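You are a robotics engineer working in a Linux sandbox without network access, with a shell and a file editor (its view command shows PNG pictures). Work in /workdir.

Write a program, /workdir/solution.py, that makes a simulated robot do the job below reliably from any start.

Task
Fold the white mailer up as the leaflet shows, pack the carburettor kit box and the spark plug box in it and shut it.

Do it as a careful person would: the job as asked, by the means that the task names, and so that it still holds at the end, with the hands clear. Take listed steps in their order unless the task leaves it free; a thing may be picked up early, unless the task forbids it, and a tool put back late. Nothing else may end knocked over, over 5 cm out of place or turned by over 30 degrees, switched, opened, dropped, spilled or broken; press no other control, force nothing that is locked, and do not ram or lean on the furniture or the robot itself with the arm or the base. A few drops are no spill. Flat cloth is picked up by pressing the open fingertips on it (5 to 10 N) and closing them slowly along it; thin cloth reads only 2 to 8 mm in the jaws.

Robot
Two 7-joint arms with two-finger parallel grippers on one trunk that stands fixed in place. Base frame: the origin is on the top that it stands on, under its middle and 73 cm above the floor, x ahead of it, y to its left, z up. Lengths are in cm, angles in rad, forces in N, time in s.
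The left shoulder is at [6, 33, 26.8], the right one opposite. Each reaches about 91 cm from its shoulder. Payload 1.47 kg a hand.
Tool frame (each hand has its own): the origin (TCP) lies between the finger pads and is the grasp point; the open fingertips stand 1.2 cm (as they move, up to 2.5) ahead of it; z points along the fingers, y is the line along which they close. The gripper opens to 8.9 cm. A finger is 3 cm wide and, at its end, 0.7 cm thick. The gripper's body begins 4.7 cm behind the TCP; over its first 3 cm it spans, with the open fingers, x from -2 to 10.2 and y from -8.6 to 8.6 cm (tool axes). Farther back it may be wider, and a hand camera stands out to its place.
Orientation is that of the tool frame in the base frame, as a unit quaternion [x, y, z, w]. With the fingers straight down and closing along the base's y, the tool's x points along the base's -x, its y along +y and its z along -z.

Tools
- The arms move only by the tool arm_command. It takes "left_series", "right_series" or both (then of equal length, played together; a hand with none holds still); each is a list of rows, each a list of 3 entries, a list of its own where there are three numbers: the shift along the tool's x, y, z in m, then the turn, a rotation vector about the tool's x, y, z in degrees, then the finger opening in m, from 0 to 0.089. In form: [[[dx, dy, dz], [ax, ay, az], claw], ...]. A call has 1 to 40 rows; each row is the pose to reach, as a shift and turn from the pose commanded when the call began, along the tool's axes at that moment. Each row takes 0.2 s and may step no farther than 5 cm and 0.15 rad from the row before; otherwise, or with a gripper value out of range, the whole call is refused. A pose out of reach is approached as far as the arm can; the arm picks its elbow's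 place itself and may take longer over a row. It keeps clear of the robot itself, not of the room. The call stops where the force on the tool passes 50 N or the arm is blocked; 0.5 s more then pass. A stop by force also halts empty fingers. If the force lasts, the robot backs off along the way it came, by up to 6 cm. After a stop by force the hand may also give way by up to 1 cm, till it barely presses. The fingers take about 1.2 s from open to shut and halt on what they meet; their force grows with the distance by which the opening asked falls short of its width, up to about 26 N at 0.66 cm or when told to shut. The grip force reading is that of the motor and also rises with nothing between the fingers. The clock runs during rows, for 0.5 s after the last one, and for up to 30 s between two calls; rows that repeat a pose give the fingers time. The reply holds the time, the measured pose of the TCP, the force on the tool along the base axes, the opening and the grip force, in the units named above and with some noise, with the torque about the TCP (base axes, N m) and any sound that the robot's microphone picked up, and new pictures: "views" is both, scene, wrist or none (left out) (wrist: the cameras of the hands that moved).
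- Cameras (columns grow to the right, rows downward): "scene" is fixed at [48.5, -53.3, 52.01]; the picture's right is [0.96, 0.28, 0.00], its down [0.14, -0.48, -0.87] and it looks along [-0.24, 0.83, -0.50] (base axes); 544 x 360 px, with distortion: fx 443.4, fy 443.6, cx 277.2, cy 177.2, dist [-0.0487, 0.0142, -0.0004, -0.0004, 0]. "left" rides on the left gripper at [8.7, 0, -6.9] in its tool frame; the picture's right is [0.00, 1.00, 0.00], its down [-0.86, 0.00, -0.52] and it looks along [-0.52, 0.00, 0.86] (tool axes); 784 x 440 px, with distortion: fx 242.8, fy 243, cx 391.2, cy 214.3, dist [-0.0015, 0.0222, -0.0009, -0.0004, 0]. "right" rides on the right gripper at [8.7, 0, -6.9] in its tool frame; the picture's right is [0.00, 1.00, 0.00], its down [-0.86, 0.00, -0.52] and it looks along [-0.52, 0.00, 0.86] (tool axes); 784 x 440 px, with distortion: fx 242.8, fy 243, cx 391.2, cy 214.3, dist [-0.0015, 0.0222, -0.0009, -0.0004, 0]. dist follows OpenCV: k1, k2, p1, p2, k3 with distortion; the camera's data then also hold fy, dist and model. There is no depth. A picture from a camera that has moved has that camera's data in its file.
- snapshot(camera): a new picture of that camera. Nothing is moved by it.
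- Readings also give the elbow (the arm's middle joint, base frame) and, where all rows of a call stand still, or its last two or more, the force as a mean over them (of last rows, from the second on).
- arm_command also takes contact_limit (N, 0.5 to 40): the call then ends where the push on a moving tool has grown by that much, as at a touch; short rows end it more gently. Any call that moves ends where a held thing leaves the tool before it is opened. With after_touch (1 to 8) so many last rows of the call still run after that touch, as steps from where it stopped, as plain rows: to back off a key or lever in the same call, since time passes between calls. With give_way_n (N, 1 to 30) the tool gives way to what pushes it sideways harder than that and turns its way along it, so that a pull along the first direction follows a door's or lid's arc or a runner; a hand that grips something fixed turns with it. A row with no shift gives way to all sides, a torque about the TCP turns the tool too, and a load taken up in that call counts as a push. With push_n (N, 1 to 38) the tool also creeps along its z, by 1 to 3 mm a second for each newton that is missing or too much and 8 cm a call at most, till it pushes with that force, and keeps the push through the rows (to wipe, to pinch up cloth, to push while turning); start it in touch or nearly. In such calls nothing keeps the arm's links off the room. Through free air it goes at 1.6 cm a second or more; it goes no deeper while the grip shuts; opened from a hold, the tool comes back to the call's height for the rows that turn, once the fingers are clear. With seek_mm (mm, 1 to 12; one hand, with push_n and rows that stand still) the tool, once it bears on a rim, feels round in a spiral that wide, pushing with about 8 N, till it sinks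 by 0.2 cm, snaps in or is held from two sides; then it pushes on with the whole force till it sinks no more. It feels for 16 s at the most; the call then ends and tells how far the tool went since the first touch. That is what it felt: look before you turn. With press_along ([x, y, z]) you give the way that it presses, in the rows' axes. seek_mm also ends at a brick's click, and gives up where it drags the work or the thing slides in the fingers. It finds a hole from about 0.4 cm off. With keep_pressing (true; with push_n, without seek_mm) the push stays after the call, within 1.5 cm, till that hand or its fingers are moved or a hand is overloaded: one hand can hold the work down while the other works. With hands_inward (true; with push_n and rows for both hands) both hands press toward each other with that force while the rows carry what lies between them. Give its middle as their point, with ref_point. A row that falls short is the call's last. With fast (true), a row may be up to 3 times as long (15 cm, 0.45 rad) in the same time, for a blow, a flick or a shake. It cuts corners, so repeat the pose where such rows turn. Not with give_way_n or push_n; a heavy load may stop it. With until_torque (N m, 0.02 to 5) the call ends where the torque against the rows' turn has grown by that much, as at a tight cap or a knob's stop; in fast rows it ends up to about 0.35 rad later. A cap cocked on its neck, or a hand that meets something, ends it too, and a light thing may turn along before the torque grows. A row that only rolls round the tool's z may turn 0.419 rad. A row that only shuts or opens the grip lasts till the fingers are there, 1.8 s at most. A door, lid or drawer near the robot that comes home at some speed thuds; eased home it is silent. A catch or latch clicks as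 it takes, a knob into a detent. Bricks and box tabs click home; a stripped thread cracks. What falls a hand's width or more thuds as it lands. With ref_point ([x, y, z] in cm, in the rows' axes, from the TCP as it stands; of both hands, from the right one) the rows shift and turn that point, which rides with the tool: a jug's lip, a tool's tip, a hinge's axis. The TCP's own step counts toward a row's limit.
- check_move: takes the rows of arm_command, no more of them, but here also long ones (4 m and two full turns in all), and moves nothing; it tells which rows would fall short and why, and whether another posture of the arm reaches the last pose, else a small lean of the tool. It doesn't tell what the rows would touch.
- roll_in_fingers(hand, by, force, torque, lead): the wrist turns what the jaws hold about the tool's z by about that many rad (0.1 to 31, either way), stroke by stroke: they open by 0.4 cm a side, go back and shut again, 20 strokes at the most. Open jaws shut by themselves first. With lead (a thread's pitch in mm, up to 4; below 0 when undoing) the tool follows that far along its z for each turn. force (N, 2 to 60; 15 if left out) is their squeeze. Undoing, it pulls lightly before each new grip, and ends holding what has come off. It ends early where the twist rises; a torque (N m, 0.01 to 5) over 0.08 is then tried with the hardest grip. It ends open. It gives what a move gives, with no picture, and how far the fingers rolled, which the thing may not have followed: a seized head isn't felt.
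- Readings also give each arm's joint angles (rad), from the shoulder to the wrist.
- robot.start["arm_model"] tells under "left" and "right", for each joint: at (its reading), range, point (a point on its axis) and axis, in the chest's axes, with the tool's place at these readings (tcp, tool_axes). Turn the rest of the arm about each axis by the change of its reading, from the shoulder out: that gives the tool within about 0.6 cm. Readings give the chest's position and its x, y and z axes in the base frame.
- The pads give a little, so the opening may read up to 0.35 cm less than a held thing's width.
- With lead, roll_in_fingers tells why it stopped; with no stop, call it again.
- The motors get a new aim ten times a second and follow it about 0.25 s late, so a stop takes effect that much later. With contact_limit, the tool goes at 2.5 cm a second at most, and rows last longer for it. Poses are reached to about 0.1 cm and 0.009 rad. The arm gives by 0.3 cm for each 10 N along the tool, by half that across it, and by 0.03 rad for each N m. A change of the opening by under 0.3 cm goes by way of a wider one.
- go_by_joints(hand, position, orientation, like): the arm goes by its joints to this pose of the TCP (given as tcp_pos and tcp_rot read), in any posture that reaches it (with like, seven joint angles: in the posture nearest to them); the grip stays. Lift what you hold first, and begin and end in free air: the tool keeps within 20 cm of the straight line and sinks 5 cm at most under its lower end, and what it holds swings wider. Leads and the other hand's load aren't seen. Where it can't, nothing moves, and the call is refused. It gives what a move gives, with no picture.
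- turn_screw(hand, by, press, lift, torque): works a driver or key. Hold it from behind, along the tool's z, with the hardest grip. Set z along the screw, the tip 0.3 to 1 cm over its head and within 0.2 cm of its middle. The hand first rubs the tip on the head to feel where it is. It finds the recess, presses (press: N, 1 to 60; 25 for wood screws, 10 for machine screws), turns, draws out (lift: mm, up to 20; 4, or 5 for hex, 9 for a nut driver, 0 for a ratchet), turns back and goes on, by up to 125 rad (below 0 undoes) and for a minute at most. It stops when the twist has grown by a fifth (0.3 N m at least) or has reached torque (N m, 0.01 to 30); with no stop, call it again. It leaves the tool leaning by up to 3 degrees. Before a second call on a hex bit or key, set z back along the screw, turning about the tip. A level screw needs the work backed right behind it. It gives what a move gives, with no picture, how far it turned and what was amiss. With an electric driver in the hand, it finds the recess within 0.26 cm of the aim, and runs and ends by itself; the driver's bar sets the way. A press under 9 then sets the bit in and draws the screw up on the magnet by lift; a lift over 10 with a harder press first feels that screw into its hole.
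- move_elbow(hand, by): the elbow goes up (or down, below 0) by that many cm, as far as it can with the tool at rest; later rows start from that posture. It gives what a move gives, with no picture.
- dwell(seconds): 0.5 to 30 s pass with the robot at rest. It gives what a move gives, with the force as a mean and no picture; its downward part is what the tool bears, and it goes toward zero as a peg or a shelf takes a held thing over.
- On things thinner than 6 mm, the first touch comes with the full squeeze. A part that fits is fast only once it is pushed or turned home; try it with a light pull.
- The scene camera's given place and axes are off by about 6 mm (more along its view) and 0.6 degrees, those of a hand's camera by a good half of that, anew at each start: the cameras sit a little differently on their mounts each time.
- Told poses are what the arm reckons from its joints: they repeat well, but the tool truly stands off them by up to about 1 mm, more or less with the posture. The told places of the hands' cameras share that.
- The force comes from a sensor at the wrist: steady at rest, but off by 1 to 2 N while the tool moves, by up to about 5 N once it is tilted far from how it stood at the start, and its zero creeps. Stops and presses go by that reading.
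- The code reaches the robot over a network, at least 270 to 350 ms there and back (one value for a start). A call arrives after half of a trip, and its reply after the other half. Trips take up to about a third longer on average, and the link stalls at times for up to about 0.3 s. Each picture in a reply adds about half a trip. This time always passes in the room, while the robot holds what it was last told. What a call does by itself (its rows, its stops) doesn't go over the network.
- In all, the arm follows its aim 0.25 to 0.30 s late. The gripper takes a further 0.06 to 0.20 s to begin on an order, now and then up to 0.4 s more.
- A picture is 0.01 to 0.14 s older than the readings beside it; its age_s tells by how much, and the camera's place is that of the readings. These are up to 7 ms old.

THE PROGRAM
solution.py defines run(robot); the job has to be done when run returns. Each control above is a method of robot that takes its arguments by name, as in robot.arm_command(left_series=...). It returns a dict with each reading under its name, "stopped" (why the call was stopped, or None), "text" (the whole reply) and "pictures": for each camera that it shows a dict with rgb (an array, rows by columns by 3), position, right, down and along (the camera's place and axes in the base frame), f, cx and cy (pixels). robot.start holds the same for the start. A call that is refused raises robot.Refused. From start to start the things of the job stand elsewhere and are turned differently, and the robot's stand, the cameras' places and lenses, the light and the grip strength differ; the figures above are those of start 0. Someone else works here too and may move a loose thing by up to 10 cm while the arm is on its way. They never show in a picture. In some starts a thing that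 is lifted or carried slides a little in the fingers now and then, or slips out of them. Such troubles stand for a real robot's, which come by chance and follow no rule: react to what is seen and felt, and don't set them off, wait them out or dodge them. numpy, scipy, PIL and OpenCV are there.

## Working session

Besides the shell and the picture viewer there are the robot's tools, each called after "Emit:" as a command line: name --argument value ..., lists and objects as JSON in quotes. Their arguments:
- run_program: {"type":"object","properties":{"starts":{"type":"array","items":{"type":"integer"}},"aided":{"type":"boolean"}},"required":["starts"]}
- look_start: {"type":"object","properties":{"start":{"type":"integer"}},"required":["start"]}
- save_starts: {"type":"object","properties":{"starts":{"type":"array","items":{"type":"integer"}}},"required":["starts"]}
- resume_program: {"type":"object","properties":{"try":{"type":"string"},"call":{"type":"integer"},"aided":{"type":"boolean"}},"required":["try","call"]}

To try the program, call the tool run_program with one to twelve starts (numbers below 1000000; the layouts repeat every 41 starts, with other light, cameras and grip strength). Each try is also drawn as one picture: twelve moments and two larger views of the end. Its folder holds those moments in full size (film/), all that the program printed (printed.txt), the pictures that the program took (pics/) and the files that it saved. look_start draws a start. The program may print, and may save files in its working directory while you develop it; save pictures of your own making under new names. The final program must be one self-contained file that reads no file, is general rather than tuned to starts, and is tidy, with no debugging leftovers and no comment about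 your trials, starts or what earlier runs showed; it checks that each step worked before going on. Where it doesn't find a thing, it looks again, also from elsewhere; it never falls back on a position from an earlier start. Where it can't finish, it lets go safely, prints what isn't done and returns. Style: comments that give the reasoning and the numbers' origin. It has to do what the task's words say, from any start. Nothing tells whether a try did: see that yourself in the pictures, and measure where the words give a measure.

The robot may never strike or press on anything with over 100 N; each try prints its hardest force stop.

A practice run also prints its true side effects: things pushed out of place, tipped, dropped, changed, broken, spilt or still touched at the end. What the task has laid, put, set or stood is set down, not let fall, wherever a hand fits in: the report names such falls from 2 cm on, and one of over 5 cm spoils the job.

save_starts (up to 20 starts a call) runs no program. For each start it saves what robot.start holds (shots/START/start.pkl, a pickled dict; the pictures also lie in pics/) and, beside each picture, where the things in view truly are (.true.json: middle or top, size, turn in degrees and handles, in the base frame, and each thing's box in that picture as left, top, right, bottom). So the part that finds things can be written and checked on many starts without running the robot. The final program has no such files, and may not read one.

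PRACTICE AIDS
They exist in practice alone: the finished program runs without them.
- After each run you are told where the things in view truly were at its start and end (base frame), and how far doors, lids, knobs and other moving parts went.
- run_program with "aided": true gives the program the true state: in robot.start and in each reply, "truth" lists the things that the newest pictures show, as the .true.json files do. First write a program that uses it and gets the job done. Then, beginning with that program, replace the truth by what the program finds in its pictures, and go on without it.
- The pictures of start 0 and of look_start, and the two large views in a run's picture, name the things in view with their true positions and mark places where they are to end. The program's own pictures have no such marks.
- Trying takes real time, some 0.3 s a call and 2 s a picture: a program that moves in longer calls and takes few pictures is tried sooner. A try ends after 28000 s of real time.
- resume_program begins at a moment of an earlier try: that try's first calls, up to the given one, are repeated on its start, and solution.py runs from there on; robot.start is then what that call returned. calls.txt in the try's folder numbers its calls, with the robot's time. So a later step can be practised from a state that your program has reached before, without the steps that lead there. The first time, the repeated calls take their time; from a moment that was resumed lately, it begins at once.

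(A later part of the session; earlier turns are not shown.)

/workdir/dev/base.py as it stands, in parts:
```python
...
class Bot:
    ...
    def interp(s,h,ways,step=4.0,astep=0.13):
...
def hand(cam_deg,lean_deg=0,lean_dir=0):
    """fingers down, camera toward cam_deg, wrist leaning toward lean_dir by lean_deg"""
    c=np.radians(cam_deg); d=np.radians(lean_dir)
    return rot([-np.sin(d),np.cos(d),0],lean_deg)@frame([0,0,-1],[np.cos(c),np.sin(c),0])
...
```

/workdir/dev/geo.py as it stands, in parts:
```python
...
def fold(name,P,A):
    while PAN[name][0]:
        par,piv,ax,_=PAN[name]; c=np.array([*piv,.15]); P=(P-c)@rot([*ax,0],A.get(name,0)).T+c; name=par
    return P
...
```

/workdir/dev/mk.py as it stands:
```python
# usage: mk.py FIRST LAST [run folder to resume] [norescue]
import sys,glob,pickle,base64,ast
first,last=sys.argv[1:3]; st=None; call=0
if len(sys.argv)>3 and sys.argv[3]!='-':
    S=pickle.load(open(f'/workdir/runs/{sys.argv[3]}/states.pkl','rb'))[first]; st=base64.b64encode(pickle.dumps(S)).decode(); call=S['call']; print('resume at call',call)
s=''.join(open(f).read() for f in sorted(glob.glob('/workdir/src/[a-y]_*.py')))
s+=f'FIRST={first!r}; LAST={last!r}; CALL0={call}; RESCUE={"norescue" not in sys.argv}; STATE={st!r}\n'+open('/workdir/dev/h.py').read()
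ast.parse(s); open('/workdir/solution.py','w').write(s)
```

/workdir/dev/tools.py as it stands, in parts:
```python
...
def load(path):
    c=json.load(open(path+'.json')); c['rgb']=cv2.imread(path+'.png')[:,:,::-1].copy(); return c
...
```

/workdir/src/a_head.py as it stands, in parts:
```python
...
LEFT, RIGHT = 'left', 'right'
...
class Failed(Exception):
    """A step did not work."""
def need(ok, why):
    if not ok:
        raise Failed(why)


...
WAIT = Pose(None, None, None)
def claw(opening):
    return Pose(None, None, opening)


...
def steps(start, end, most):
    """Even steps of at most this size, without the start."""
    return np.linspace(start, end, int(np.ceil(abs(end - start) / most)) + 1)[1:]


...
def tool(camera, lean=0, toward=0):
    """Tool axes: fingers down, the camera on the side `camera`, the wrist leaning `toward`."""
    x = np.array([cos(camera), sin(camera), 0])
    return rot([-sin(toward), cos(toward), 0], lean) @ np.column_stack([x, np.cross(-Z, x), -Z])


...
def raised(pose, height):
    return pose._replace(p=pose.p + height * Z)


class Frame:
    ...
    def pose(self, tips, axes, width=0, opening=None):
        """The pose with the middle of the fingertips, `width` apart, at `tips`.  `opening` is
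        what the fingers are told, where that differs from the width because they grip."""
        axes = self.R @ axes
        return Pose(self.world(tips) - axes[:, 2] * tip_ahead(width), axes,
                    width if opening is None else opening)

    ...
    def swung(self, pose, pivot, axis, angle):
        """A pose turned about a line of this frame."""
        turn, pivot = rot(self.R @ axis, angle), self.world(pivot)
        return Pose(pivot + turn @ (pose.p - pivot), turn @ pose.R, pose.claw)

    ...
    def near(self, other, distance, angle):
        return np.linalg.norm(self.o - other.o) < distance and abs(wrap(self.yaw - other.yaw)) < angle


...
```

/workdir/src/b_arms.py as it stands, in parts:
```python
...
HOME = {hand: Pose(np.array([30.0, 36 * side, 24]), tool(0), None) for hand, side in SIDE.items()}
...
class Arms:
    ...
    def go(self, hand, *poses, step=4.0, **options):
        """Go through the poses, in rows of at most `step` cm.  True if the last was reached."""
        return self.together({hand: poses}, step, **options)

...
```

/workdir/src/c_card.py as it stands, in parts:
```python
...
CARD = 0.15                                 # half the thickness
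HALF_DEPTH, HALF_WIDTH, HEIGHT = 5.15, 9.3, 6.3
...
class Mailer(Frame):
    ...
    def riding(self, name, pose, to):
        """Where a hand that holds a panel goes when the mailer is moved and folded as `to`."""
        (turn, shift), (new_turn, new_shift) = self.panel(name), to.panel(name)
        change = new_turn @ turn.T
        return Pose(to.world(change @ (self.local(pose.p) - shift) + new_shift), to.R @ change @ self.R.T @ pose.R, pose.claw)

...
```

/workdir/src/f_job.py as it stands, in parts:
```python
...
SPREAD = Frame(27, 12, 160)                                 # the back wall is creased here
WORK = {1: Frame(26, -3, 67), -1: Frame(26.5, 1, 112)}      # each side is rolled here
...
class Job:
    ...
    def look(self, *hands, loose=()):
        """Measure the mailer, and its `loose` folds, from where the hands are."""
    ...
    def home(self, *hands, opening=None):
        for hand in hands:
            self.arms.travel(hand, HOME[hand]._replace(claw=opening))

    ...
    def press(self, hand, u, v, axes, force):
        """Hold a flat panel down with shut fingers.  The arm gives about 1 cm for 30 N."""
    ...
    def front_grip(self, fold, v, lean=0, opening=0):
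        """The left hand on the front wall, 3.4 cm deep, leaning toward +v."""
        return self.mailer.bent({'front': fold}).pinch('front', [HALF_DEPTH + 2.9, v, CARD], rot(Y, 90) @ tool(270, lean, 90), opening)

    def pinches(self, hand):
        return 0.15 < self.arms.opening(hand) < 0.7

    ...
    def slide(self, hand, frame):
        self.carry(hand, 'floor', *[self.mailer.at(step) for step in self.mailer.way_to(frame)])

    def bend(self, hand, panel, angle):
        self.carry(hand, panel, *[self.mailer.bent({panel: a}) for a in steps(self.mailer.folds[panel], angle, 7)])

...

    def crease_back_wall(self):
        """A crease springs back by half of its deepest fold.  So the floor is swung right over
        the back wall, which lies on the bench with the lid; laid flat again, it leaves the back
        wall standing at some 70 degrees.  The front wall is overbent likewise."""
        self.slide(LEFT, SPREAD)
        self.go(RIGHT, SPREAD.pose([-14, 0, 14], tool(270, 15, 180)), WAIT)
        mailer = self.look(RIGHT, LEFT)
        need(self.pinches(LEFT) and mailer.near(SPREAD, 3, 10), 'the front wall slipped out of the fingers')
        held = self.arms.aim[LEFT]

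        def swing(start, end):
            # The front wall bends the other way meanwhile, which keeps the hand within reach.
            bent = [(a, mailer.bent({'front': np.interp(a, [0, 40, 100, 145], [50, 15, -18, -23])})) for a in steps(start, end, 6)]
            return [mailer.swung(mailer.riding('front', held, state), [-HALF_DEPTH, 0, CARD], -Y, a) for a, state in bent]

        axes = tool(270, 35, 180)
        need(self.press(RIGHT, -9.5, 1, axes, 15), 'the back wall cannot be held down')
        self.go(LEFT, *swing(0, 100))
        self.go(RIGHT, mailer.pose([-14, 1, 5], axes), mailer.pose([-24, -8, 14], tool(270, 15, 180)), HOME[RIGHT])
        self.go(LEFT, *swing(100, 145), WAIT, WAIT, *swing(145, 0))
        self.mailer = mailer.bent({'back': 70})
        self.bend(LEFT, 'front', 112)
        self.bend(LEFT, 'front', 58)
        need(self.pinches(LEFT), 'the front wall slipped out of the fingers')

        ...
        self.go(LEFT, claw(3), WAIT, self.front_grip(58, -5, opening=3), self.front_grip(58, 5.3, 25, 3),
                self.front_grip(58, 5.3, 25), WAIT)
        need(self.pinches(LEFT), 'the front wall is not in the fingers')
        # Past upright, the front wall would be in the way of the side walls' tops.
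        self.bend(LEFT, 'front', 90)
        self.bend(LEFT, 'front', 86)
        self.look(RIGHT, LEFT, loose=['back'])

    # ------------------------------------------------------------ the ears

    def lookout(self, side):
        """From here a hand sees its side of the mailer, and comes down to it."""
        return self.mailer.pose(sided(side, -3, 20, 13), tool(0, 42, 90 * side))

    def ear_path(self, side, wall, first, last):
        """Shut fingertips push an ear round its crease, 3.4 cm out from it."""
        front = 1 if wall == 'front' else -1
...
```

View /workdir/runs/056_start31/film/08_124s.png

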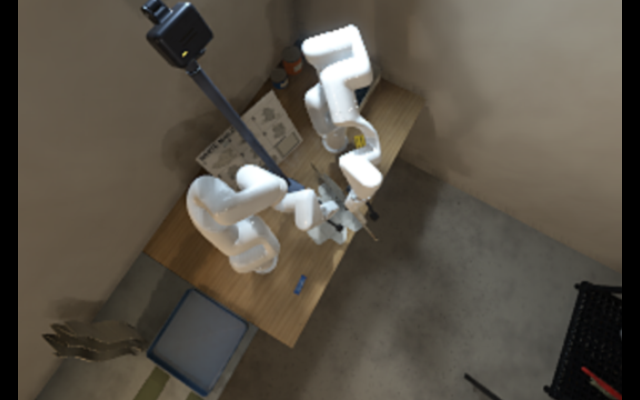

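```bash
cd /workdir && python - <<'E'
import re
s=open('src/f_job.py').read()
a=s.index("    def crease_back_wall(self):"); b=s.index("    # ------------------------------------------------------------ the ears")
new='''    def crease_walls(self):
        """A crease springs back by half of its deepest fold.  So the floor is swung right over
        the back wall, which lies on the bench with the lid; laid flat again, it leaves the back
        wall standing at some 70 degrees.  The front wall is overbent likewise."""
        self.slide(LEFT, SPREAD)
        self.go(RIGHT, SPREAD.pose([-17, -17, 16], tool(300, 25, 200), 0), WAIT)
        mailer = self.look(RIGHT, LEFT)
        need(self.pinches(LEFT) and mailer.near(SPREAD, 3, 10), 'the front wall slipped out of the fingers')
        held, front, back = self.arms.aim[LEFT], mailer.folds['front'], mailer.folds.get('back', 0)

        def swing(start, end):
            # The front wall bends the other way meanwhile, which keeps the hand within reach.
            # Past upright, the hand bears down a little, so that the crease cannot slide away.
            bent = [(a, mailer.bent({'front': np.interp(a, [0, 40, 100, 145], [front, 15, -18, -23])})) for a in steps(start, end, 6)]
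            return [raised(mailer.swung(mailer.riding('front', held, state), [-HALF_DEPTH, 0, CARD], -Y, a),
                           np.interp(a, [90, 112, 145], [0, -0.25, 0])) for a, state in bent]

        axes = tool(270, 42, 180)
        self.go(LEFT, WAIT, *swing(0, back))
        self.go(RIGHT, mailer.pose([-15, 1, 8], axes))
        need(self.press(RIGHT, -10.2, 1, axes, 15), 'the back wall cannot be held down')
        self.go(LEFT, *swing(back, 112))
        self.go(RIGHT, mailer.pose([-15, 1, 5], axes), mailer.pose([-24, -8, 14], tool(270, 15, 180)), HOME[RIGHT])
        self.go(LEFT, *swing(112, 145), WAIT, WAIT, *swing(145, 0), held)
        self.mailer = mailer.bent({'back': 70})
        self.bend(LEFT, 'front', 112)
        self.bend(LEFT, 'front', 58)
        need(self.pinches(LEFT), 'the front wall slipped out of the fingers')

    def regrip_front_wall(self, v, lean):
        """Let the mailer settle, since the wall may have slid in the fingers, and grip anew."""
        self.go(LEFT, claw(3), WAIT)
        self.go(RIGHT, self.lookout(-1), WAIT)
        front = self.look(RIGHT, LEFT, loose=['back', 'front']).folds['front']
        self.go(LEFT, self.front_grip(front, -5, opening=3), self.front_grip(front, v, lean, 3), self.front_grip(front, v, lean), WAIT)
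        need(self.pinches(LEFT), 'the front wall is not in the fingers')

    def raise_walls(self):
        for _ in range(3):
            self.crease_walls()
            self.slide(LEFT, WORK[-1])
            self.regrip_front_wall(-5, 0)
            if self.mailer.folds['back'] > 62:
                return
            self.home(RIGHT)
        raise Failed('the back wall does not stay up')

    def hold_front_upright(self):
        """The grip moves along the wall to its +v end, to leave the -v side to the other hand."""
        front = self.mailer.folds['front']
        self.go(LEFT, claw(3), WAIT, self.front_grip(front, 5.3, 25, 3), self.front_grip(front, 5.3, 25), WAIT)
        need(self.pinches(LEFT), 'the front wall is not in the fingers')
        # Past upright, the front wall would be in the way of the side walls' tops.
        self.bend(LEFT, 'front', 90)
        self.bend(LEFT, 'front', 86)
        self.look(RIGHT, LEFT, loose=['back'])

'''
s=s[:a]+new+s[b:]
open('src/f_job.py','w').write(s)
h=open('dev/h.py').read().replace('crease_back_wall','raise_walls'); open('dev/h.py','w').write(h)
import pickle
S=pickle.load(open('runs/056_start31/states.pkl','rb')); S['raise_walls']=S['crease_back_wall']; pickle.dump(S,open('runs/056_start31/states.pkl','wb'))
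E
python dev/mk.py raise_walls shut_lid 056_start31
```

```text
resume at call 45
```

Emit:
resume_program --try "056_start31" --call 45 --aided true

```text
start 31: the program ran to its end; ended at 418 s after 132 calls; force stops 3, the hardest at 58 N; side effects: mailer left back ear is still touched; picture: runs/057_start31/film.png
truly, at the start (base frame, cm): white mailer middle [23.3, 5.2, 0.2], turned 119.0 degrees; carburettor kit box middle [17.3, 37.9, 0.9], turned -52.0 degrees; white mailer inside top [23.0, 5.0, 0.3], turned 119.0 degrees; spark plug box middle [25.9, -34.3, 1.1], turned -84.0 degrees; white mailer left front ear middle [35.9, -0.7, 0.2], turned to -0.0 degrees (shut 90.0, open 0.0); white mailer left inner wall middle [32.8, -11.7, 0.2], turned to -0.0 degrees (shut 90.0, open 0.0); white mailer left wall top middle [31.1, -8.8, 0.2], turned to -0.0 degrees (shut 90.0, open 0.0); blue t-shirt middle [-3.3, 65.3, 4.8], its own corners (two of the hem, then the upper outer ends) [[-12.7, 64.4, 0.8], [-2.2, 67.2, 0.6], [-11.3, 52.4, 1.6], [-10.2, 71.2, 0.5]], the middle of its top edge [7.7, 62.0, 0.9], 12% lying open; white mailer left outer wall middle [29.4, -5.7, 0.2], turned to -0.0 degrees (shut 90.0, open 0.0); washing basket middle [-2.5, 63.0, 4.3], turned 90.0 degrees; white mailer front wall middle [30.5, 9.2, 0.2], turned to 0.0 degrees (shut 90.0, open 0.0); white mailer left back ear middle [21.7, -8.6, 0.2], turned to 0.0 degrees (shut 90.0, open 0.0); white mailer back wall middle [16.1, 1.1, 0.2], turned to -0.0 degrees (shut 90.0, open 0.0); white mailer left lid wing middle [14.1, -12.0, 0.2], turned to 0.0 degrees (shut 90.0, open 0.0); white mailer right front ear middle [24.9, 19.0, 0.2], turned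 to -0.0 degrees (shut 90.0, open 0.0)
truly, at the end (base frame, cm): white mailer middle [22.4, 0.1, 0.2], turned 95.0 degrees; carburettor kit box middle [17.3, 37.9, 0.9], turned -52.0 degrees; white mailer inside top [22.0, 0.0, 0.3], turned 95.0 degrees; spark plug box middle [25.9, -34.3, 1.1], turned -84.0 degrees; white mailer left back ear middle [19.7, -10.4, 3.4], turned to 59.5 degrees (shut 90.0, open 0.0); white mailer left outer wall middle [23.6, -12.4, 0.2], turned to 0.6 degrees (shut 90.0, open 0.0); white mailer right outer wall middle [21.2, 12.5, 0.2], turned to -0.0 degrees (shut 90.0, open 0.0); white mailer right back ear middle [15.8, 10.8, 3.2], turned to -0.3 degrees (shut 90.0, open 0.0); white mailer left wall top middle [23.9, -15.8, 0.2], turned to 0.2 degrees (shut 90.0, open 0.0); white mailer left front ear middle [28.5, -9.4, 3.8], turned to 63.1 degrees (shut 90.0, open 0.0); white mailer right front ear middle [28.2, 11.9, 2.6], turned to -0.0 degrees (shut 90.0, open 0.0); white mailer right wall top middle [20.9, 16.0, 0.2], turned to 0.2 degrees (shut 90.0, open 0.0); white mailer left inner wall middle [24.2, -19.2, 0.3], turned to 0.1 degrees (shut 90.0, open 0.0); white mailer left lid wing middle [16.8, -11.0, 11.3], turned to 0.5 degrees (shut 90.0, open 0.0); white mailer right lid wing middle [14.8, 9.9, 11.4], turned to 0.2 degrees (shut 90.0, open 0.0); white mailer back wall middle [16.8, -0.4, 3.3], turned to 82.2 degrees (shut 90.0, open 0.0)
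truly, parts that move: white mailer left front ear turns from 90 (shut) to 0 (open) degrees: -0 at the start, -0 to 102.8 on the way, 63.1 at the end; white mailer left inner wall turns from 90 (shut) to 0 (open) degrees: -0 at the start, -0 to 0.1 on the way, 0.1 at the end; white mailer left wall top turns from 90 (shut) to 0 (open) degrees: -0 at the start, -0 to 0.2 on the way, 0.2 at the end; white mailer left outer wall turns from 90 (shut) to 0 (open) degrees: -0 at the start, -0.8 to 3.6 on the way, 0.6 at the end; white mailer front wall turns from 90 (shut) to 0 (open) degrees: 0 at the start, -17.8 to 112.1 on the way, 55.5 at the end; white mailer left back ear turns from 90 (shut) to 0 (open) degrees: 0 at the start, 0 to 91.2 on the way, 59.5 at the end; white mailer back wall turns from 90 (shut) to 0 (open) degrees: -0 at the start, -0 to 110.7 on the way, 82.2 at the end; white mailer left lid wing turns from 90 (shut) to 0 (open) degrees: 0 at the start, 0 to 0.5 on the way, 0.5 at the end
 forearm leant on something, up to 48 N', 'hardest press of base, trunk or arm so far: 47 N', 'stops so far: 8, the hardest at 58 N', 'stopped in row 2 (left hand): the arm was blocked (forearm on something outside); the commanded pose is now the measured one']
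! 143 ['dtogether:1420', 'roll_flap:1198'] ['left hand out of reach, approached as far as the arm can: row 1 (row 1: joint 2, 4 at its end (1 is at the shoulder); short by 2.2 cm and 0.035 rad)', "left joints allow a turn about the tool's z of: [3.142, -2.269]", 'the left forearm leant on something, up to 51 N', 'hardest press of base, trunk or arm so far: 51 N', 'stops so far: 9, the hardest at 58 N', 'stopped in row 1 (left hand): the arm was blocked (forearm on something outside); the commanded pose is now the measured one']
! 144 ['dtogether:1420', 'latch:1219'] ["left joints allow a turn about the tool's z of: [3.142, -2.269]", 'the left forearm leant on something, up to 53 N', 'hardest press of base, trunk or arm so far: 52 N', 'stops so far: 10, the hardest at 58 N', 'stopped in row 2 (left hand): the arm was blocked (forearm on something outside); the commanded pose is now the measured one']
! 145 ['dtogether:1420', 'latch:1222'] ["left joints allow a turn about the tool's z of: [3.142, -2.269]", 'the left forearm leant on something, up to 49 N', 'hardest press of base, trunk or arm so far: 52 N', 'stops so far: 11, the hardest at 58 N', 'stopped in row 2 (left hand): the arm was blocked (forearm on something outside); the commanded pose is now the measured one']
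! 146 ['dtogether:1420', 'press_top:1209'] ["left joints allow a turn about the tool's z of: [4.538, -2.793]", 'the left forearm leant on something, up to 22 N', 'hardest press of base, trunk or arm so far: 52 N', 'stops so far: 11, the hardest at 58 N']
! 150 ['dtogether:1420', 'latch:1224'] ["left joints allow a turn about the tool's z of: [4.887, -2.443]", 'hardest press of base, trunk or arm so far: 52 N', 'stops so far: 11, the hardest at 58 N', 'stopped in row 7 (left hand): the held thing left the tool; the commanded pose is now the measured one']
! 171 ['dtogether:1420', 'latch:1224'] ["left joints allow a turn about the tool's z of: [4.887, -2.443]", 'hardest press of base, trunk or arm so far: 52 N', 'stops so far: 11, the hardest at 58 N', 'stopped in row 7 (left hand): the held thing left the tool; the commanded pose is now the measured one']
FAILED in first_side 177 the left side wall's tab does not click into its slot
```

```bash
cd /workdir && cut -c1-200 runs/057_start31/printed.txt | head -30; cut -c1-170 runs/057_start31/log.txt | sed -n 1,60p
```

```text
49 crease_walls sup 0.82 at [26.7, 12.1] 160 err u0.01 v-0.08 y-0.5
65 regrip_front_wall sup 0.81 at [26.5, 1.2] 112 err u0.11 v0.01 y-0.4 front=56/56 back=59/59
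71 crease_walls sup 0.64 at [27.0, 12.0] 160 err u-0.07 v-0.06 y0.2
87 regrip_front_wall sup 0.78 at [26.4, 1.3] 111 err u0.00 v0.01 y0.1 front=55/56 back=62/61
93 crease_walls sup 0.62 at [27.0, 12.0] 160 err u-0.08 v-0.04 y0.0
109 regrip_front_wall sup 0.77 at [26.5, 1.3] 111 err u0.02 v0.04 y0.4 front=56/56 back=64/64
115 hold_front_upright sup 0.76 at [26.5, 1.2] 111 err u0.06 v0.11 y0.2 back=65/65
120 clasp_ears sup 0.82 at [26.5, 1.2] 111 err u0.05 v0.06 y0.4 back=63/63 fe-=85/82 be-=69/67
! 122 ['dtogether:1420', 'clasp_ears:1151'] ["right joints allow a turn about the tool's z of: [4.887, -1.222]", 'stops so far: 1, the hardest at 55 N', 'stopped in row 13 (right hand): the force on t
124 clasp_ears sup 0.80 at [26.8, 1.5] 113 err u-0.07 v-0.21 y-0.5 back=74/73 fe-=90/73
! 125 ['dtogether:1420', 'clasp_ears:1151'] ["right joints allow a turn about the tool's z of: [4.887, -1.222]", 'stops so far: 2, the hardest at 58 N', 'stopped in row 14 (right hand): the force on t
127 clasp_ears sup 0.74 at [27.0, 1.6] 114 err u-0.07 v-0.12 y-0.3 back=85/85 fe-=90/61
! 128 ['dtogether:1420', 'clasp_ears:1151'] ["right joints allow a turn about the tool's z of: [4.887, -1.222]", 'stops so far: 3, the hardest at 58 N', 'stopped in row 10 (right hand): the force on t
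130 clasp_ears sup 0.75 at [27.2, 1.8] 115 err u-0.10 v-0.22 y-0.4 back=86/85 fe-=90/60
136 first_side sup 0.54 at [22.5, 0.0] 93 err u0.00 v-0.12 y-0.3 front=95/56 back=86/86 fe-=90/63 be-=90/63
   RESCUED
! 137 ['dtogether:1420', 'fold_ears:1129'] ['left hand out of reach, approached as far as the arm can: row 4 (row 4: joint 4 at its end (1 is at the shoulder); short by 3.3 cm and 0.07 rad)', "left jo
! 138 ['dtogether:1420', 'raise_flap:1178'] ["left joints allow a turn about the tool's z of: [3.491, -2.443]", 'the left forearm leant on something, up to 42 N', 'hardest press of base, trunk or arm 
! 139 ['dtogether:1420', 'raise_flap:1179'] ["right joints allow a turn about the tool's z of: [5.061, -2.269]", 'the left forearm leant on something, up to 18 N', 'hardest press of base, trunk or arm
! 140 ['dtogether:1420', 'raise_flap:1180'] ["left joints allow a turn about the tool's z of: [3.491, -2.443]", 'the left forearm leant on something, up to 45 N', 'hardest press of base, trunk or arm 
! 141 ['dtogether:1420', 'raise_flap:1181'] ["left joints allow a turn about the tool's z of: [3.491, -2.443]", "right joints allow a turn about the tool's z of: [5.061, -2.269]", 'the left forearm le
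! 142 ['dtogether:1420', 'raise_flap:1182'] ["left joints allow a turn about the tool's z of: [3.142, -2.443]", 'the left forearm leant on something, up to 48 N', 'hardest press of base, trunk or arm 
! 143 ['dtogether:1420', 'roll_flap:1198'] ['left hand out of reach, approached as far as the arm can: row 1 (row 1: joint 2, 4 at its end (1 is at the shoulder); short by 2.2 cm and 0.035 rad)', "lef
! 144 ['dtogether:1420', 'latch:1219'] ["left joints allow a turn about the tool's z of: [3.142, -2.269]", 'the left forearm leant on something, up to 53 N', 'hardest press of base, trunk or arm so fa
! 145 ['dtogether:1420', 'latch:1222'] ["left joints allow a turn about the tool's z of: [3.142, -2.269]", 'the left forearm leant on something, up to 49 N', 'hardest press of base, trunk or arm so fa
! 146 ['dtogether:1420', 'press_top:1209'] ["left joints allow a turn about the tool's z of: [4.538, -2.793]", 'the left forearm leant on something, up to 22 N', 'hardest press of base, trunk or arm s
! 150 ['dtogether:1420', 'latch:1224'] ["left joints allow a turn about the tool's z of: [4.887, -2.443]", 'hardest press of base, trunk or arm so far: 52 N', 'stops so far: 11, the hardest at 58 N', 
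! 171 ['dtogether:1420', 'latch:1224'] ["left joints allow a turn about the tool's z of: [4.887, -2.443]", 'hardest press of base, trunk or arm so far: 52 N', 'stops so far: 11, the hardest at 58 N', 
FAILED in first_side 177 the left side wall's tab does not click into its slot
== raise_walls 45 104.1
46 106.8 dtogether:1420 carry:1007 l[34.63, 18.37, 4.29] F[0.2, -2.7, 3.5] w0.27 q4=2.63 q7=-1.051 el[14.0, 32.0, 56.0] ["left joints allow a turn about the tool's z of: 
47 109.2 dtogether:1420 crease_walls:1049 r[37.11, -10.81, 18.19] F[-0.8, 0.8, 0.3] w0.0 q4=2.606 q7=-0.161 el[1.0, -34.0, 56.0] ["right joints allow a turn about the too
50 112.0 dtogether:1420 crease_walls:1062 l[34.63, 18.42, 4.29] F[-0.2, -2.0, 4.9] w0.3 q4=2.632 q7=-1.051 el[14.0, 32.0, 56.0] ["left joints allow a turn about the tool'
51 114.3 dtogether:1420 crease_walls:1063 r[20.0, -3.1, 9.81] F[-1.6, 1.5, -0.2] w0.0 q4=2.927 q7=-0.588 el[-4.0, -36.0, 55.0] ["right joints allow a turn about the tool'
52 115.9 dtogether:1420 press:967 r[21.69, 1.39, 5.63] F[-1.0, 0.9, 0.0] w0.0 q4=2.71 q7=-1.302 el[6.0, -28.0, 56.0] ["right joints allow a turn about the tool's z of: [4
53 118.1 dtogether:1420 press:968 r[21.68, 1.32, 3.23] F[-1.2, 0.8, 0.0] w0.0 q4=2.702 q7=-1.599 el[11.0, -27.0, 56.0] ["right joints allow a turn about the tool's z of: 
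54 120.1 dtogether:1420 press:972 r[21.73, 1.33, 2.4] F[-1.9, -0.8, 6.0] w0.0 q4=2.702 q7=-1.614 el[11.0, -27.0, 55.0] ["right joints allow a turn about the tool's z of: 
55 121.8 dtogether:1420 press:972 r[21.73, 1.33, 2.38] F[-4.2, -3.8, 15.1] w0.0 q4=2.702 q7=-1.616 el[11.0, -27.0, 55.0] ["right joints allow a turn about the tool's z of
56 126.5 dtogether:1420 crease_walls:1065 l[28.39, 1.75, 14.93] F[-1.2, 2.7, 3.0] w0.3 q4=2.447 q7=0.529 el[3.0, 30.0, 56.0] ["left joints allow a turn about the tool's z
57 130.1 dtogether:1420 crease_walls:1066 r[29.97, -36.07, 24.01] F[0.0, 0.4, 0.5] w0.0 q4=2.381 q7=-2.155 el[11.0, -56.0, 45.0] ["right joints allow a turn about the too
58 137.8 dtogether:1420 crease_walls:1067 l[34.62, 18.4, 4.26] F[0.2, -1.8, 2.2] w0.27 q4=2.634 q7=-1.045 el[14.0, 32.0, 56.0] ["left joints allow a turn about the tool's
59 140.5 dtogether:1420 carry:1007 l[32.73, 13.23, 5.11] F[-0.2, 1.8, 0.6] w0.27 q4=2.587 q7=0.885 el[11.0, 29.0, 56.0] ["left joints allow a turn about the tool's z of: 
60 143.1 dtogether:1420 carry:1007 l[34.46, 17.8, 4.71] F[-0.1, -1.3, 0.0] w0.27 q4=2.684 q7=-0.878 el[11.0, 32.0, 56.0] ["left joints allow a turn about the tool's z of:
61 146.3 dtogether:1420 carry:1007 l[35.87, -0.84, 4.7] F[-0.2, -1.1, 0.4] w0.27 q4=2.053 q7=-0.869 el[21.0, 24.0, 51.0] ["left joints allow a turn about the tool's z of:
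62 148.2 dtogether:1420 regrip_front_wall:1075 l[35.87, -0.78, 4.66] F[0.0, -0.7, 0.4] w3.0 q4=2.054 q7=-0.869 el[21.0, 24.0, 51.0] ["left joints allow a turn about the t
63 150.6 dtogether:1420 regrip_front_wall:1076 r[31.82, -20.09, 14.78] F[-1.9, 1.6, -0.4] w0.0 q4=2.311 q7=-2.496 el[21.0, -58.0, 32.0] ["right joints allow a turn about 
66 155.1 dtogether:1420 regrip_front_wall:1078 l[36.08, -0.38, 4.62] F[-0.5, -0.6, 3.0] w0.27 q4=2.019 q7=-0.895 el[22.0, 24.0, 51.0] ["left joints allow a turn about the
67 159.3 home:764 raise_walls:1088 r[29.95, -36.02, 23.93] F[0.1, 0.3, 0.1] w0.0 q4=2.684 q7=-0.12 el[-12.0, -31.0, 50.0] []
68 162.2 dtogether:1420 carry:1007 l[34.51, 18.0, 4.6] F[-0.7, -1.2, 1.7] w0.3 q4=2.672 q7=-0.93 el[12.0, 32.0, 56.0] ["left joints allow a turn about the tool's z of: [2
69 164.8 dtogether:1420 crease_walls:1049 r[37.14, -10.77, 18.21] F[-0.4, 1.0, 0.1] w0.0 q4=2.606 q7=-0.157 el[1.0, -34.0, 56.0] ["right joints allow a turn about the too
72 169.5 dtogether:1420 crease_walls:1062 l[32.6, 12.68, 13.75] F[0.2, -0.6, 0.0] w0.27 q4=2.693 q7=-0.433 el[1.0, 33.0, 56.0] ["left joints allow a turn about the tool's
73 171.8 dtogether:1420 crease_walls:1063 r[20.43, -3.3, 9.8] F[-1.1, 1.2, 0.1] w0.0 q4=2.929 q7=-0.625 el[-3.0, -36.0, 55.0] ["right joints allow a turn about the tool's
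74 173.3 dtogether:1420 press:967 r[22.06, 1.18, 5.57] F[-0.9, 1.2, 0.3] w0.0 q4=2.709 q7=-1.335 el[7.0, -28.0, 56.0] ["right joints allow a turn about the tool's z of: [
75 175.5 dtogether:1420 press:968 r[22.1, 1.13, 3.29] F[-0.8, 1.4, 0.9] w0.0 q4=2.698 q7=-1.644 el[12.0, -28.0, 56.0] ["right joints allow a turn about the tool's z of: [
76 177.6 dtogether:1420 press:972 r[22.17, 1.33, 2.49] F[-1.4, 2.4, 9.1] w0.0 q4=2.697 q7=-1.686 el[13.0, -27.0, 55.0] ["right joints allow a turn about the tool's z of: 
77 179.1 dtogether:1420 press:972 r[22.18, 1.36, 2.44] F[-2.9, 0.7, 17.9] w0.0 q4=2.697 q7=-1.691 el[13.0, -27.0, 55.0] ["right joints allow a turn about the tool's z of:
78 181.8 dtogether:1420 crease_walls:1065 l[28.54, 1.3, 15.44] F[-4.9, 1.6, 7.3] w0.3 q4=2.426 q7=0.518 el[3.0, 30.0, 56.0] ["left joints allow a turn about the tool's z 
79 186.0 dtogether:1420 crease_walls:1066 r[29.91, -36.04, 23.99] F[0.1, 0.5, 0.3] w0.0 q4=2.377 q7=-2.187 el[10.0, -55.0, 46.0] ["right joints allow a turn about the too
80 193.7 dtogether:1420 crease_walls:1067 l[34.51, 17.97, 4.61] F[-0.7, -0.8, 3.1] w0.3 q4=2.67 q7=-0.941 el[12.0, 32.0, 56.0] ["left joints allow a turn about the tool's
81 196.4 dtogether:1420 carry:1007 l[32.79, 13.17, 5.21] F[-1.4, 2.8, 3.9] w0.27 q4=2.578 q7=0.895 el[11.0, 29.0, 56.0] ["left joints allow a turn about the tool's z of: 
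82 198.8 dtogether:1420 carry:1007 l[34.35, 17.78, 4.8] F[-2.4, -0.4, 5.9] w0.3 q4=2.686 q7=-0.878 el[11.0, 32.0, 56.0] ["left joints allow a turn about the tool's z of: 
83 201.7 dtogether:1420 carry:1007 l[35.78, -0.59, 4.81] F[-0.5, 1.8, 6.4] w0.3 q4=2.058 q7=-0.846 el[21.0, 25.0, 51.0] ["left joints allow a turn about the tool's z of: 
84 203.8 dtogether:1420 regrip_front_wall:1075 l[35.79, -0.64, 4.79] F[-0.2, -0.6, 0.3] w3.0 q4=2.056 q7=-0.853 el[21.0, 25.0, 51.0] ["left joints allow a turn about the 
85 206.3 dtogether:1420 regrip_front_wall:1076 r[31.78, -20.14, 14.76] F[-1.9, 1.6, -0.3] w0.0 q4=2.314 q7=-2.501 el[21.0, -58.0, 32.0] ["right joints allow a turn about 
88 210.5 dtogether:1420 regrip_front_wall:1078 l[35.86, -0.38, 4.55] F[-0.2, -0.9, 0.3] w0.27 q4=2.028 q7=-0.878 el[22.0, 25.0, 50.0] ["left joints allow a turn about the
89 214.5 home:764 raise_walls:1088 r[29.92, -36.03, 23.97] F[0.0, 0.4, 0.2] w0.0 q4=2.684 q7=-0.122 el[-12.0, -31.0, 50.0] []
90 217.4 dtogether:1420 carry:1007 l[34.46, 18.04, 4.56] F[-0.8, -1.2, 0.4] w0.27 q4=2.669 q7=-0.932 el[12.0, 32.0, 56.0] ["left joints allow a turn about the tool's z of
91 220.0 dtogether:1420 crease_walls:1049 r[37.17, -10.85, 18.17] F[-0.7, 1.1, 0.3] w0.0 q4=2.601 q7=-0.169 el[1.0, -34.0, 56.0] ["right joints allow a turn about the too
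94 224.9 dtogether:1420 crease_walls:1062 l[32.35, 12.2, 14.05] F[-0.3, -1.0, -0.8] w0.27 q4=2.69 q7=-0.41 el[0.0, 33.0, 56.0] ["left joints allow a turn about the tool's
95 227.2 dtogether:1420 crease_walls:1063 r[20.33, -3.32, 9.79] F[-1.2, 0.9, 0.3] w0.0 q4=2.927 q7=-0.632 el[-3.0, -36.0, 55.0] ["right joints allow a turn about the tool
96 228.6 dtogether:1420 press:967 r[22.0, 1.19, 5.55] F[-0.9, 1.2, 0.4] w0.0 q4=2.709 q7=-1.34 el[7.0, -28.0, 56.0] ["right joints allow a turn about the tool's z of: [4.
97 230.8 dtogether:1420 press:968 r[22.04, 1.2, 3.27] F[-0.9, 0.9, 0.8] w0.0 q4=2.698 q7=-1.641 el[12.0, -28.0, 56.0] ["right joints allow a turn about the tool's z of: [
98 232.9 dtogether:1420 press:972 r[22.13, 1.38, 2.46] F[-2.0, 2.5, 10.3] w0.0 q4=2.697 q7=-1.681 el[13.0, -27.0, 55.0] ["right joints allow a turn about the tool's z of:
99 234.4 dtogether:1420 press:972 r[22.14, 1.39, 2.45] F[-2.5, 1.4, 14.0] w0.0 q4=2.697 q7=-1.682 el[13.0, -27.0, 55.0] ["right joints allow a turn about the tool's z of:
100 237.1 dtogether:1420 crease_walls:1065 l[28.5, 1.31, 15.39] F[-3.2, 0.8, 7.0] w0.3 q4=2.428 q7=0.489 el[3.0, 30.0, 56.0] ["left joints allow a turn about the tool's z
101 241.2 dtogether:1420 crease_walls:1066 r[29.94, -36.02, 24.0] F[-0.1, 0.7, 0.1] w0.0 q4=2.381 q7=-2.169 el[11.0, -56.0, 46.0] ["right joints allow a turn about the to
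102 248.9 dtogether:1420 crease_walls:1067 l[34.49, 17.96, 4.6] F[-0.2, -1.8, 2.0] w0.3 q4=2.67 q7=-0.927 el[12.0, 32.0, 56.0] ["left joints allow a turn about the tool's
103 251.8 dtogether:1420 carry:1007 l[32.77, 13.2, 5.22] F[-0.2, 1.1, 0.7] w0.27 q4=2.576 q7=0.888 el[11.0, 29.0, 56.0] ["left joints allow a turn about the tool's z of: 
104 254.2 dtogether:1420 carry:1007 l[34.4, 17.78, 4.78] F[-0.8, -0.4, 3.4] w0.27 q4=2.688 q7=-0.876 el[11.0, 32.0, 56.0] ["left joints allow a turn about the tool's z of
105 257.1 dtogether:1420 carry:1007 l[35.88, -0.61, 4.8] F[-0.2, 0.9, 3.6] w0.3 q4=2.051 q7=-0.82 el[22.0, 26.0, 51.0] ["left joints allow a turn about the tool's z of: [
106 259.2 dtogether:1420 regrip_front_wall:1075 l[35.89, -0.62, 4.78] F[-0.2, -0.8, -0.1] w3.0 q4=2.051 q7=-0.817 el[22.0, 26.0, 51.0] ["left joints allow a turn about th
107 261.7 dtogether:1420 regrip_front_wall:1076 r[31.8, -20.16, 14.76] F[-1.9, 1.7, -0.8] w0.0 q4=2.314 q7=-2.491 el[21.0, -58.0, 32.0] ["right joints allow a turn about 
110 265.9 dtogether:1420 regrip_front_wall:1078 l[35.97, -0.38, 4.57] F[-0.5, -1.0, 0.7] w0.27 q4=2.028 q7=-0.852 el[22.0, 26.0, 50.0] ["left joints allow a turn about th
== hold_front_upright 110 265.9
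111 269.8 dtogether:1420 hold_front_upright:1094 l[31.67, 10.21, 4.37] F[0.0, -1.5, 0.3] w0.27 q4=2.606 q7=-1.552 el[15.0, 31.0, 55.0] ["left joints allow a turn about th
112 271.8 dtogether:1420 carry:1007 l[28.96, 9.16, 5.24] F[-0.5, -0.2, 0.7] w0.27 q4=2.852 q7=-1.82 el[5.0, 30.0, 56.0] ["left joints allow a turn about the tool's z of: 
113 272.9 dtogether:1420 carry:1007 l[29.3, 9.29, 5.26] F[-0.3, -0.5, 0.3] w0.27 q4=2.852 q7=-1.728 el[5.0, 30.0, 56.0] ["left joints allow a turn about the tool's z of: 
== clasp_ears 115 272.9
116 283.3 dtogether:1420 fold_ears:1129 r[31.91, -7.74, 5.06] F[-0.6, -0.5, -0.2] w0.0 q4=2.316 q7=-2.072 el[30.0, -47.0, 36.0] ["right joints allow a turn about the tool
```

```bash
cd /workdir && grep -l "laid" runs/*/printed.txt | tail -5; f=$(grep -l "laid" runs/*/printed.txt | tail -1); cut -c1-260 $f | head -60
```

```text
runs/036_start31/printed.txt
== lift_front 0.0
locate |  | [23.3, 5.2, 0.2] 119.0 tilt 0
press right t 18.8 tip [-1.95 -4.95  0.29] F [-2.9 -2.6  9.4] w 0.0 
press right t 20.5 tip [-1.92 -4.93  0.25] F [-8.  -5.8 27.8] w 0.0 
push left t 28.3 tip [ 9.83 -5.02  0.3 ] F [10.4  1.2 -0.3] w 3.31 
6 5.67 left t 30.0 tip [ 9.76 -5.01  0.92] F [10.8  1.  -0.9] w 3.34 
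16 5.65 left t 31.7 tip [ 9.59 -5.01  1.84] F [10.2  1.  -1.6] w 3.31 
26 5.57 left t 33.3 tip [ 9.21 -5.01  2.78] F [11.6  1.7  0.3] w 3.34 
 | fw=24 | [23.3, 5.3, 0.2] 119.0 tilt 0
let go left t 34.8 tip [11.   -5.03  2.04] F [ 0.1 -0.3 -0.1] w 3.15 
 | fw=8 | [23.3, 5.3, 0.2] 119.0 tilt 0
push left t 39.6 tip [ 9.72 -5.    0.79] F [6.3 1.  0.8] w 3.27 
7 5.56 left t 41.3 tip [ 9.59 -5.02  1.52] F [6.9 1.5 0.5] w 3.27 
17 5.51 left t 43.0 tip [ 9.32 -5.03  2.7 ] F [ 5.  -0.  -1.6] w 3.23 
30 5.48 left t 44.7 tip [ 8.95 -5.01  4.02] F [ 2.9 -0.8 -1.9] w 3.23 
 | fw=33 | [23.3, 5.3, 0.2] 119.0 tilt 0
grip left t 47.8 tip [ 7.22 -5.01  2.45] F [ 2.3 -0.4  2.2] w 0.3 
 | fw=50 | [23.3, 5.3, 0.2] 119.0 tilt 0
dragged left t 55.8 tip [ 7.08 -5.02  2.44] F [-1.7 -0.2  1.8] w 0.27 
 | fw=49 | [26.9, 12.0, 0.2] 160.0 tilt 0
== fold_back 55.8
press right t 63.5 tip [-9.51  1.    0.5 ] F [-1.7  2.4  7.4] w 0.0 
press right t 65.0 tip [-9.49  1.01  0.44] F [-3.8  3.  14.7] w 0.0 
swung left t 69.3 tip [-6.49 -4.91 13.31] F [1.6 5.5 6. ] w 0.3 
 | bw=99 fw=-16 lid=1 low=1 | [24.8, 6.4, 5.2] 160.0 tilt 99
 right t 69.3 tip [-9.47  1.    0.44] F [-3.3  2.6 13.9] w 0.0 
 | bw=99 fw=-16 lid=1 low=1 | [24.8, 6.4, 5.2] 160.0 tilt 99
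130 left t 75.7 tip [-13.01  -5.04  11.09] F [-1.1  0.2  5.4] w 0.27 
 | fw=-16 low=-1 bw=128 row=-1 | [23.9, 3.9, 4.2] 160.0 tilt 128
135 left t 77.3 tip [-13.8   -5.02  10.37] F [-0.2  1.8  4.1] w 0.27 
 | fw=-17 low=-1 lid=0 bw=133 | [23.8, 3.7, 3.9] 160.0 tilt 134
140 left t 78.9 tip [-14.58  -5.08   9.68] F [ 1.1 -0.1  7.7] w 0.3 
 | fw=-16 lid=1 low=-2 bw=137 | [23.8, 3.4, 3.7] 160.0 tilt 138
145 left t 80.5 tip [-15.41  -5.08   9.24] F [-0.7  0.6 13.6] w 0.27 
 | fw=-22 lid=5 low=-3 bw=139 lbe=-2 | [23.6, 3.0, 3.8] 160.0 tilt 145
held left t 111.6 tip [-15.4   -5.08   9.22] F [-0.5  0.6 13.3] w 0.27 
held | fw=-22 lid=5 low=-3 bw=140 lbe=-2 | [23.6, 3.1, 3.8] 160.0 tilt 145
laid left t 117.2 tip [ 7.06 -5.    2.4 ] F [-0.6  0.8  4.3] w 0.3 
 | fw=49 low=1 bw=70 lbe=1 llw=1 | [26.7, 12.1, 0.2] 160.0 tilt 0
later | fw=49 low=1 bw=70 lbe=1 llw=1 | [26.8, 12.1, 0.2] 160.0 tilt 0
```

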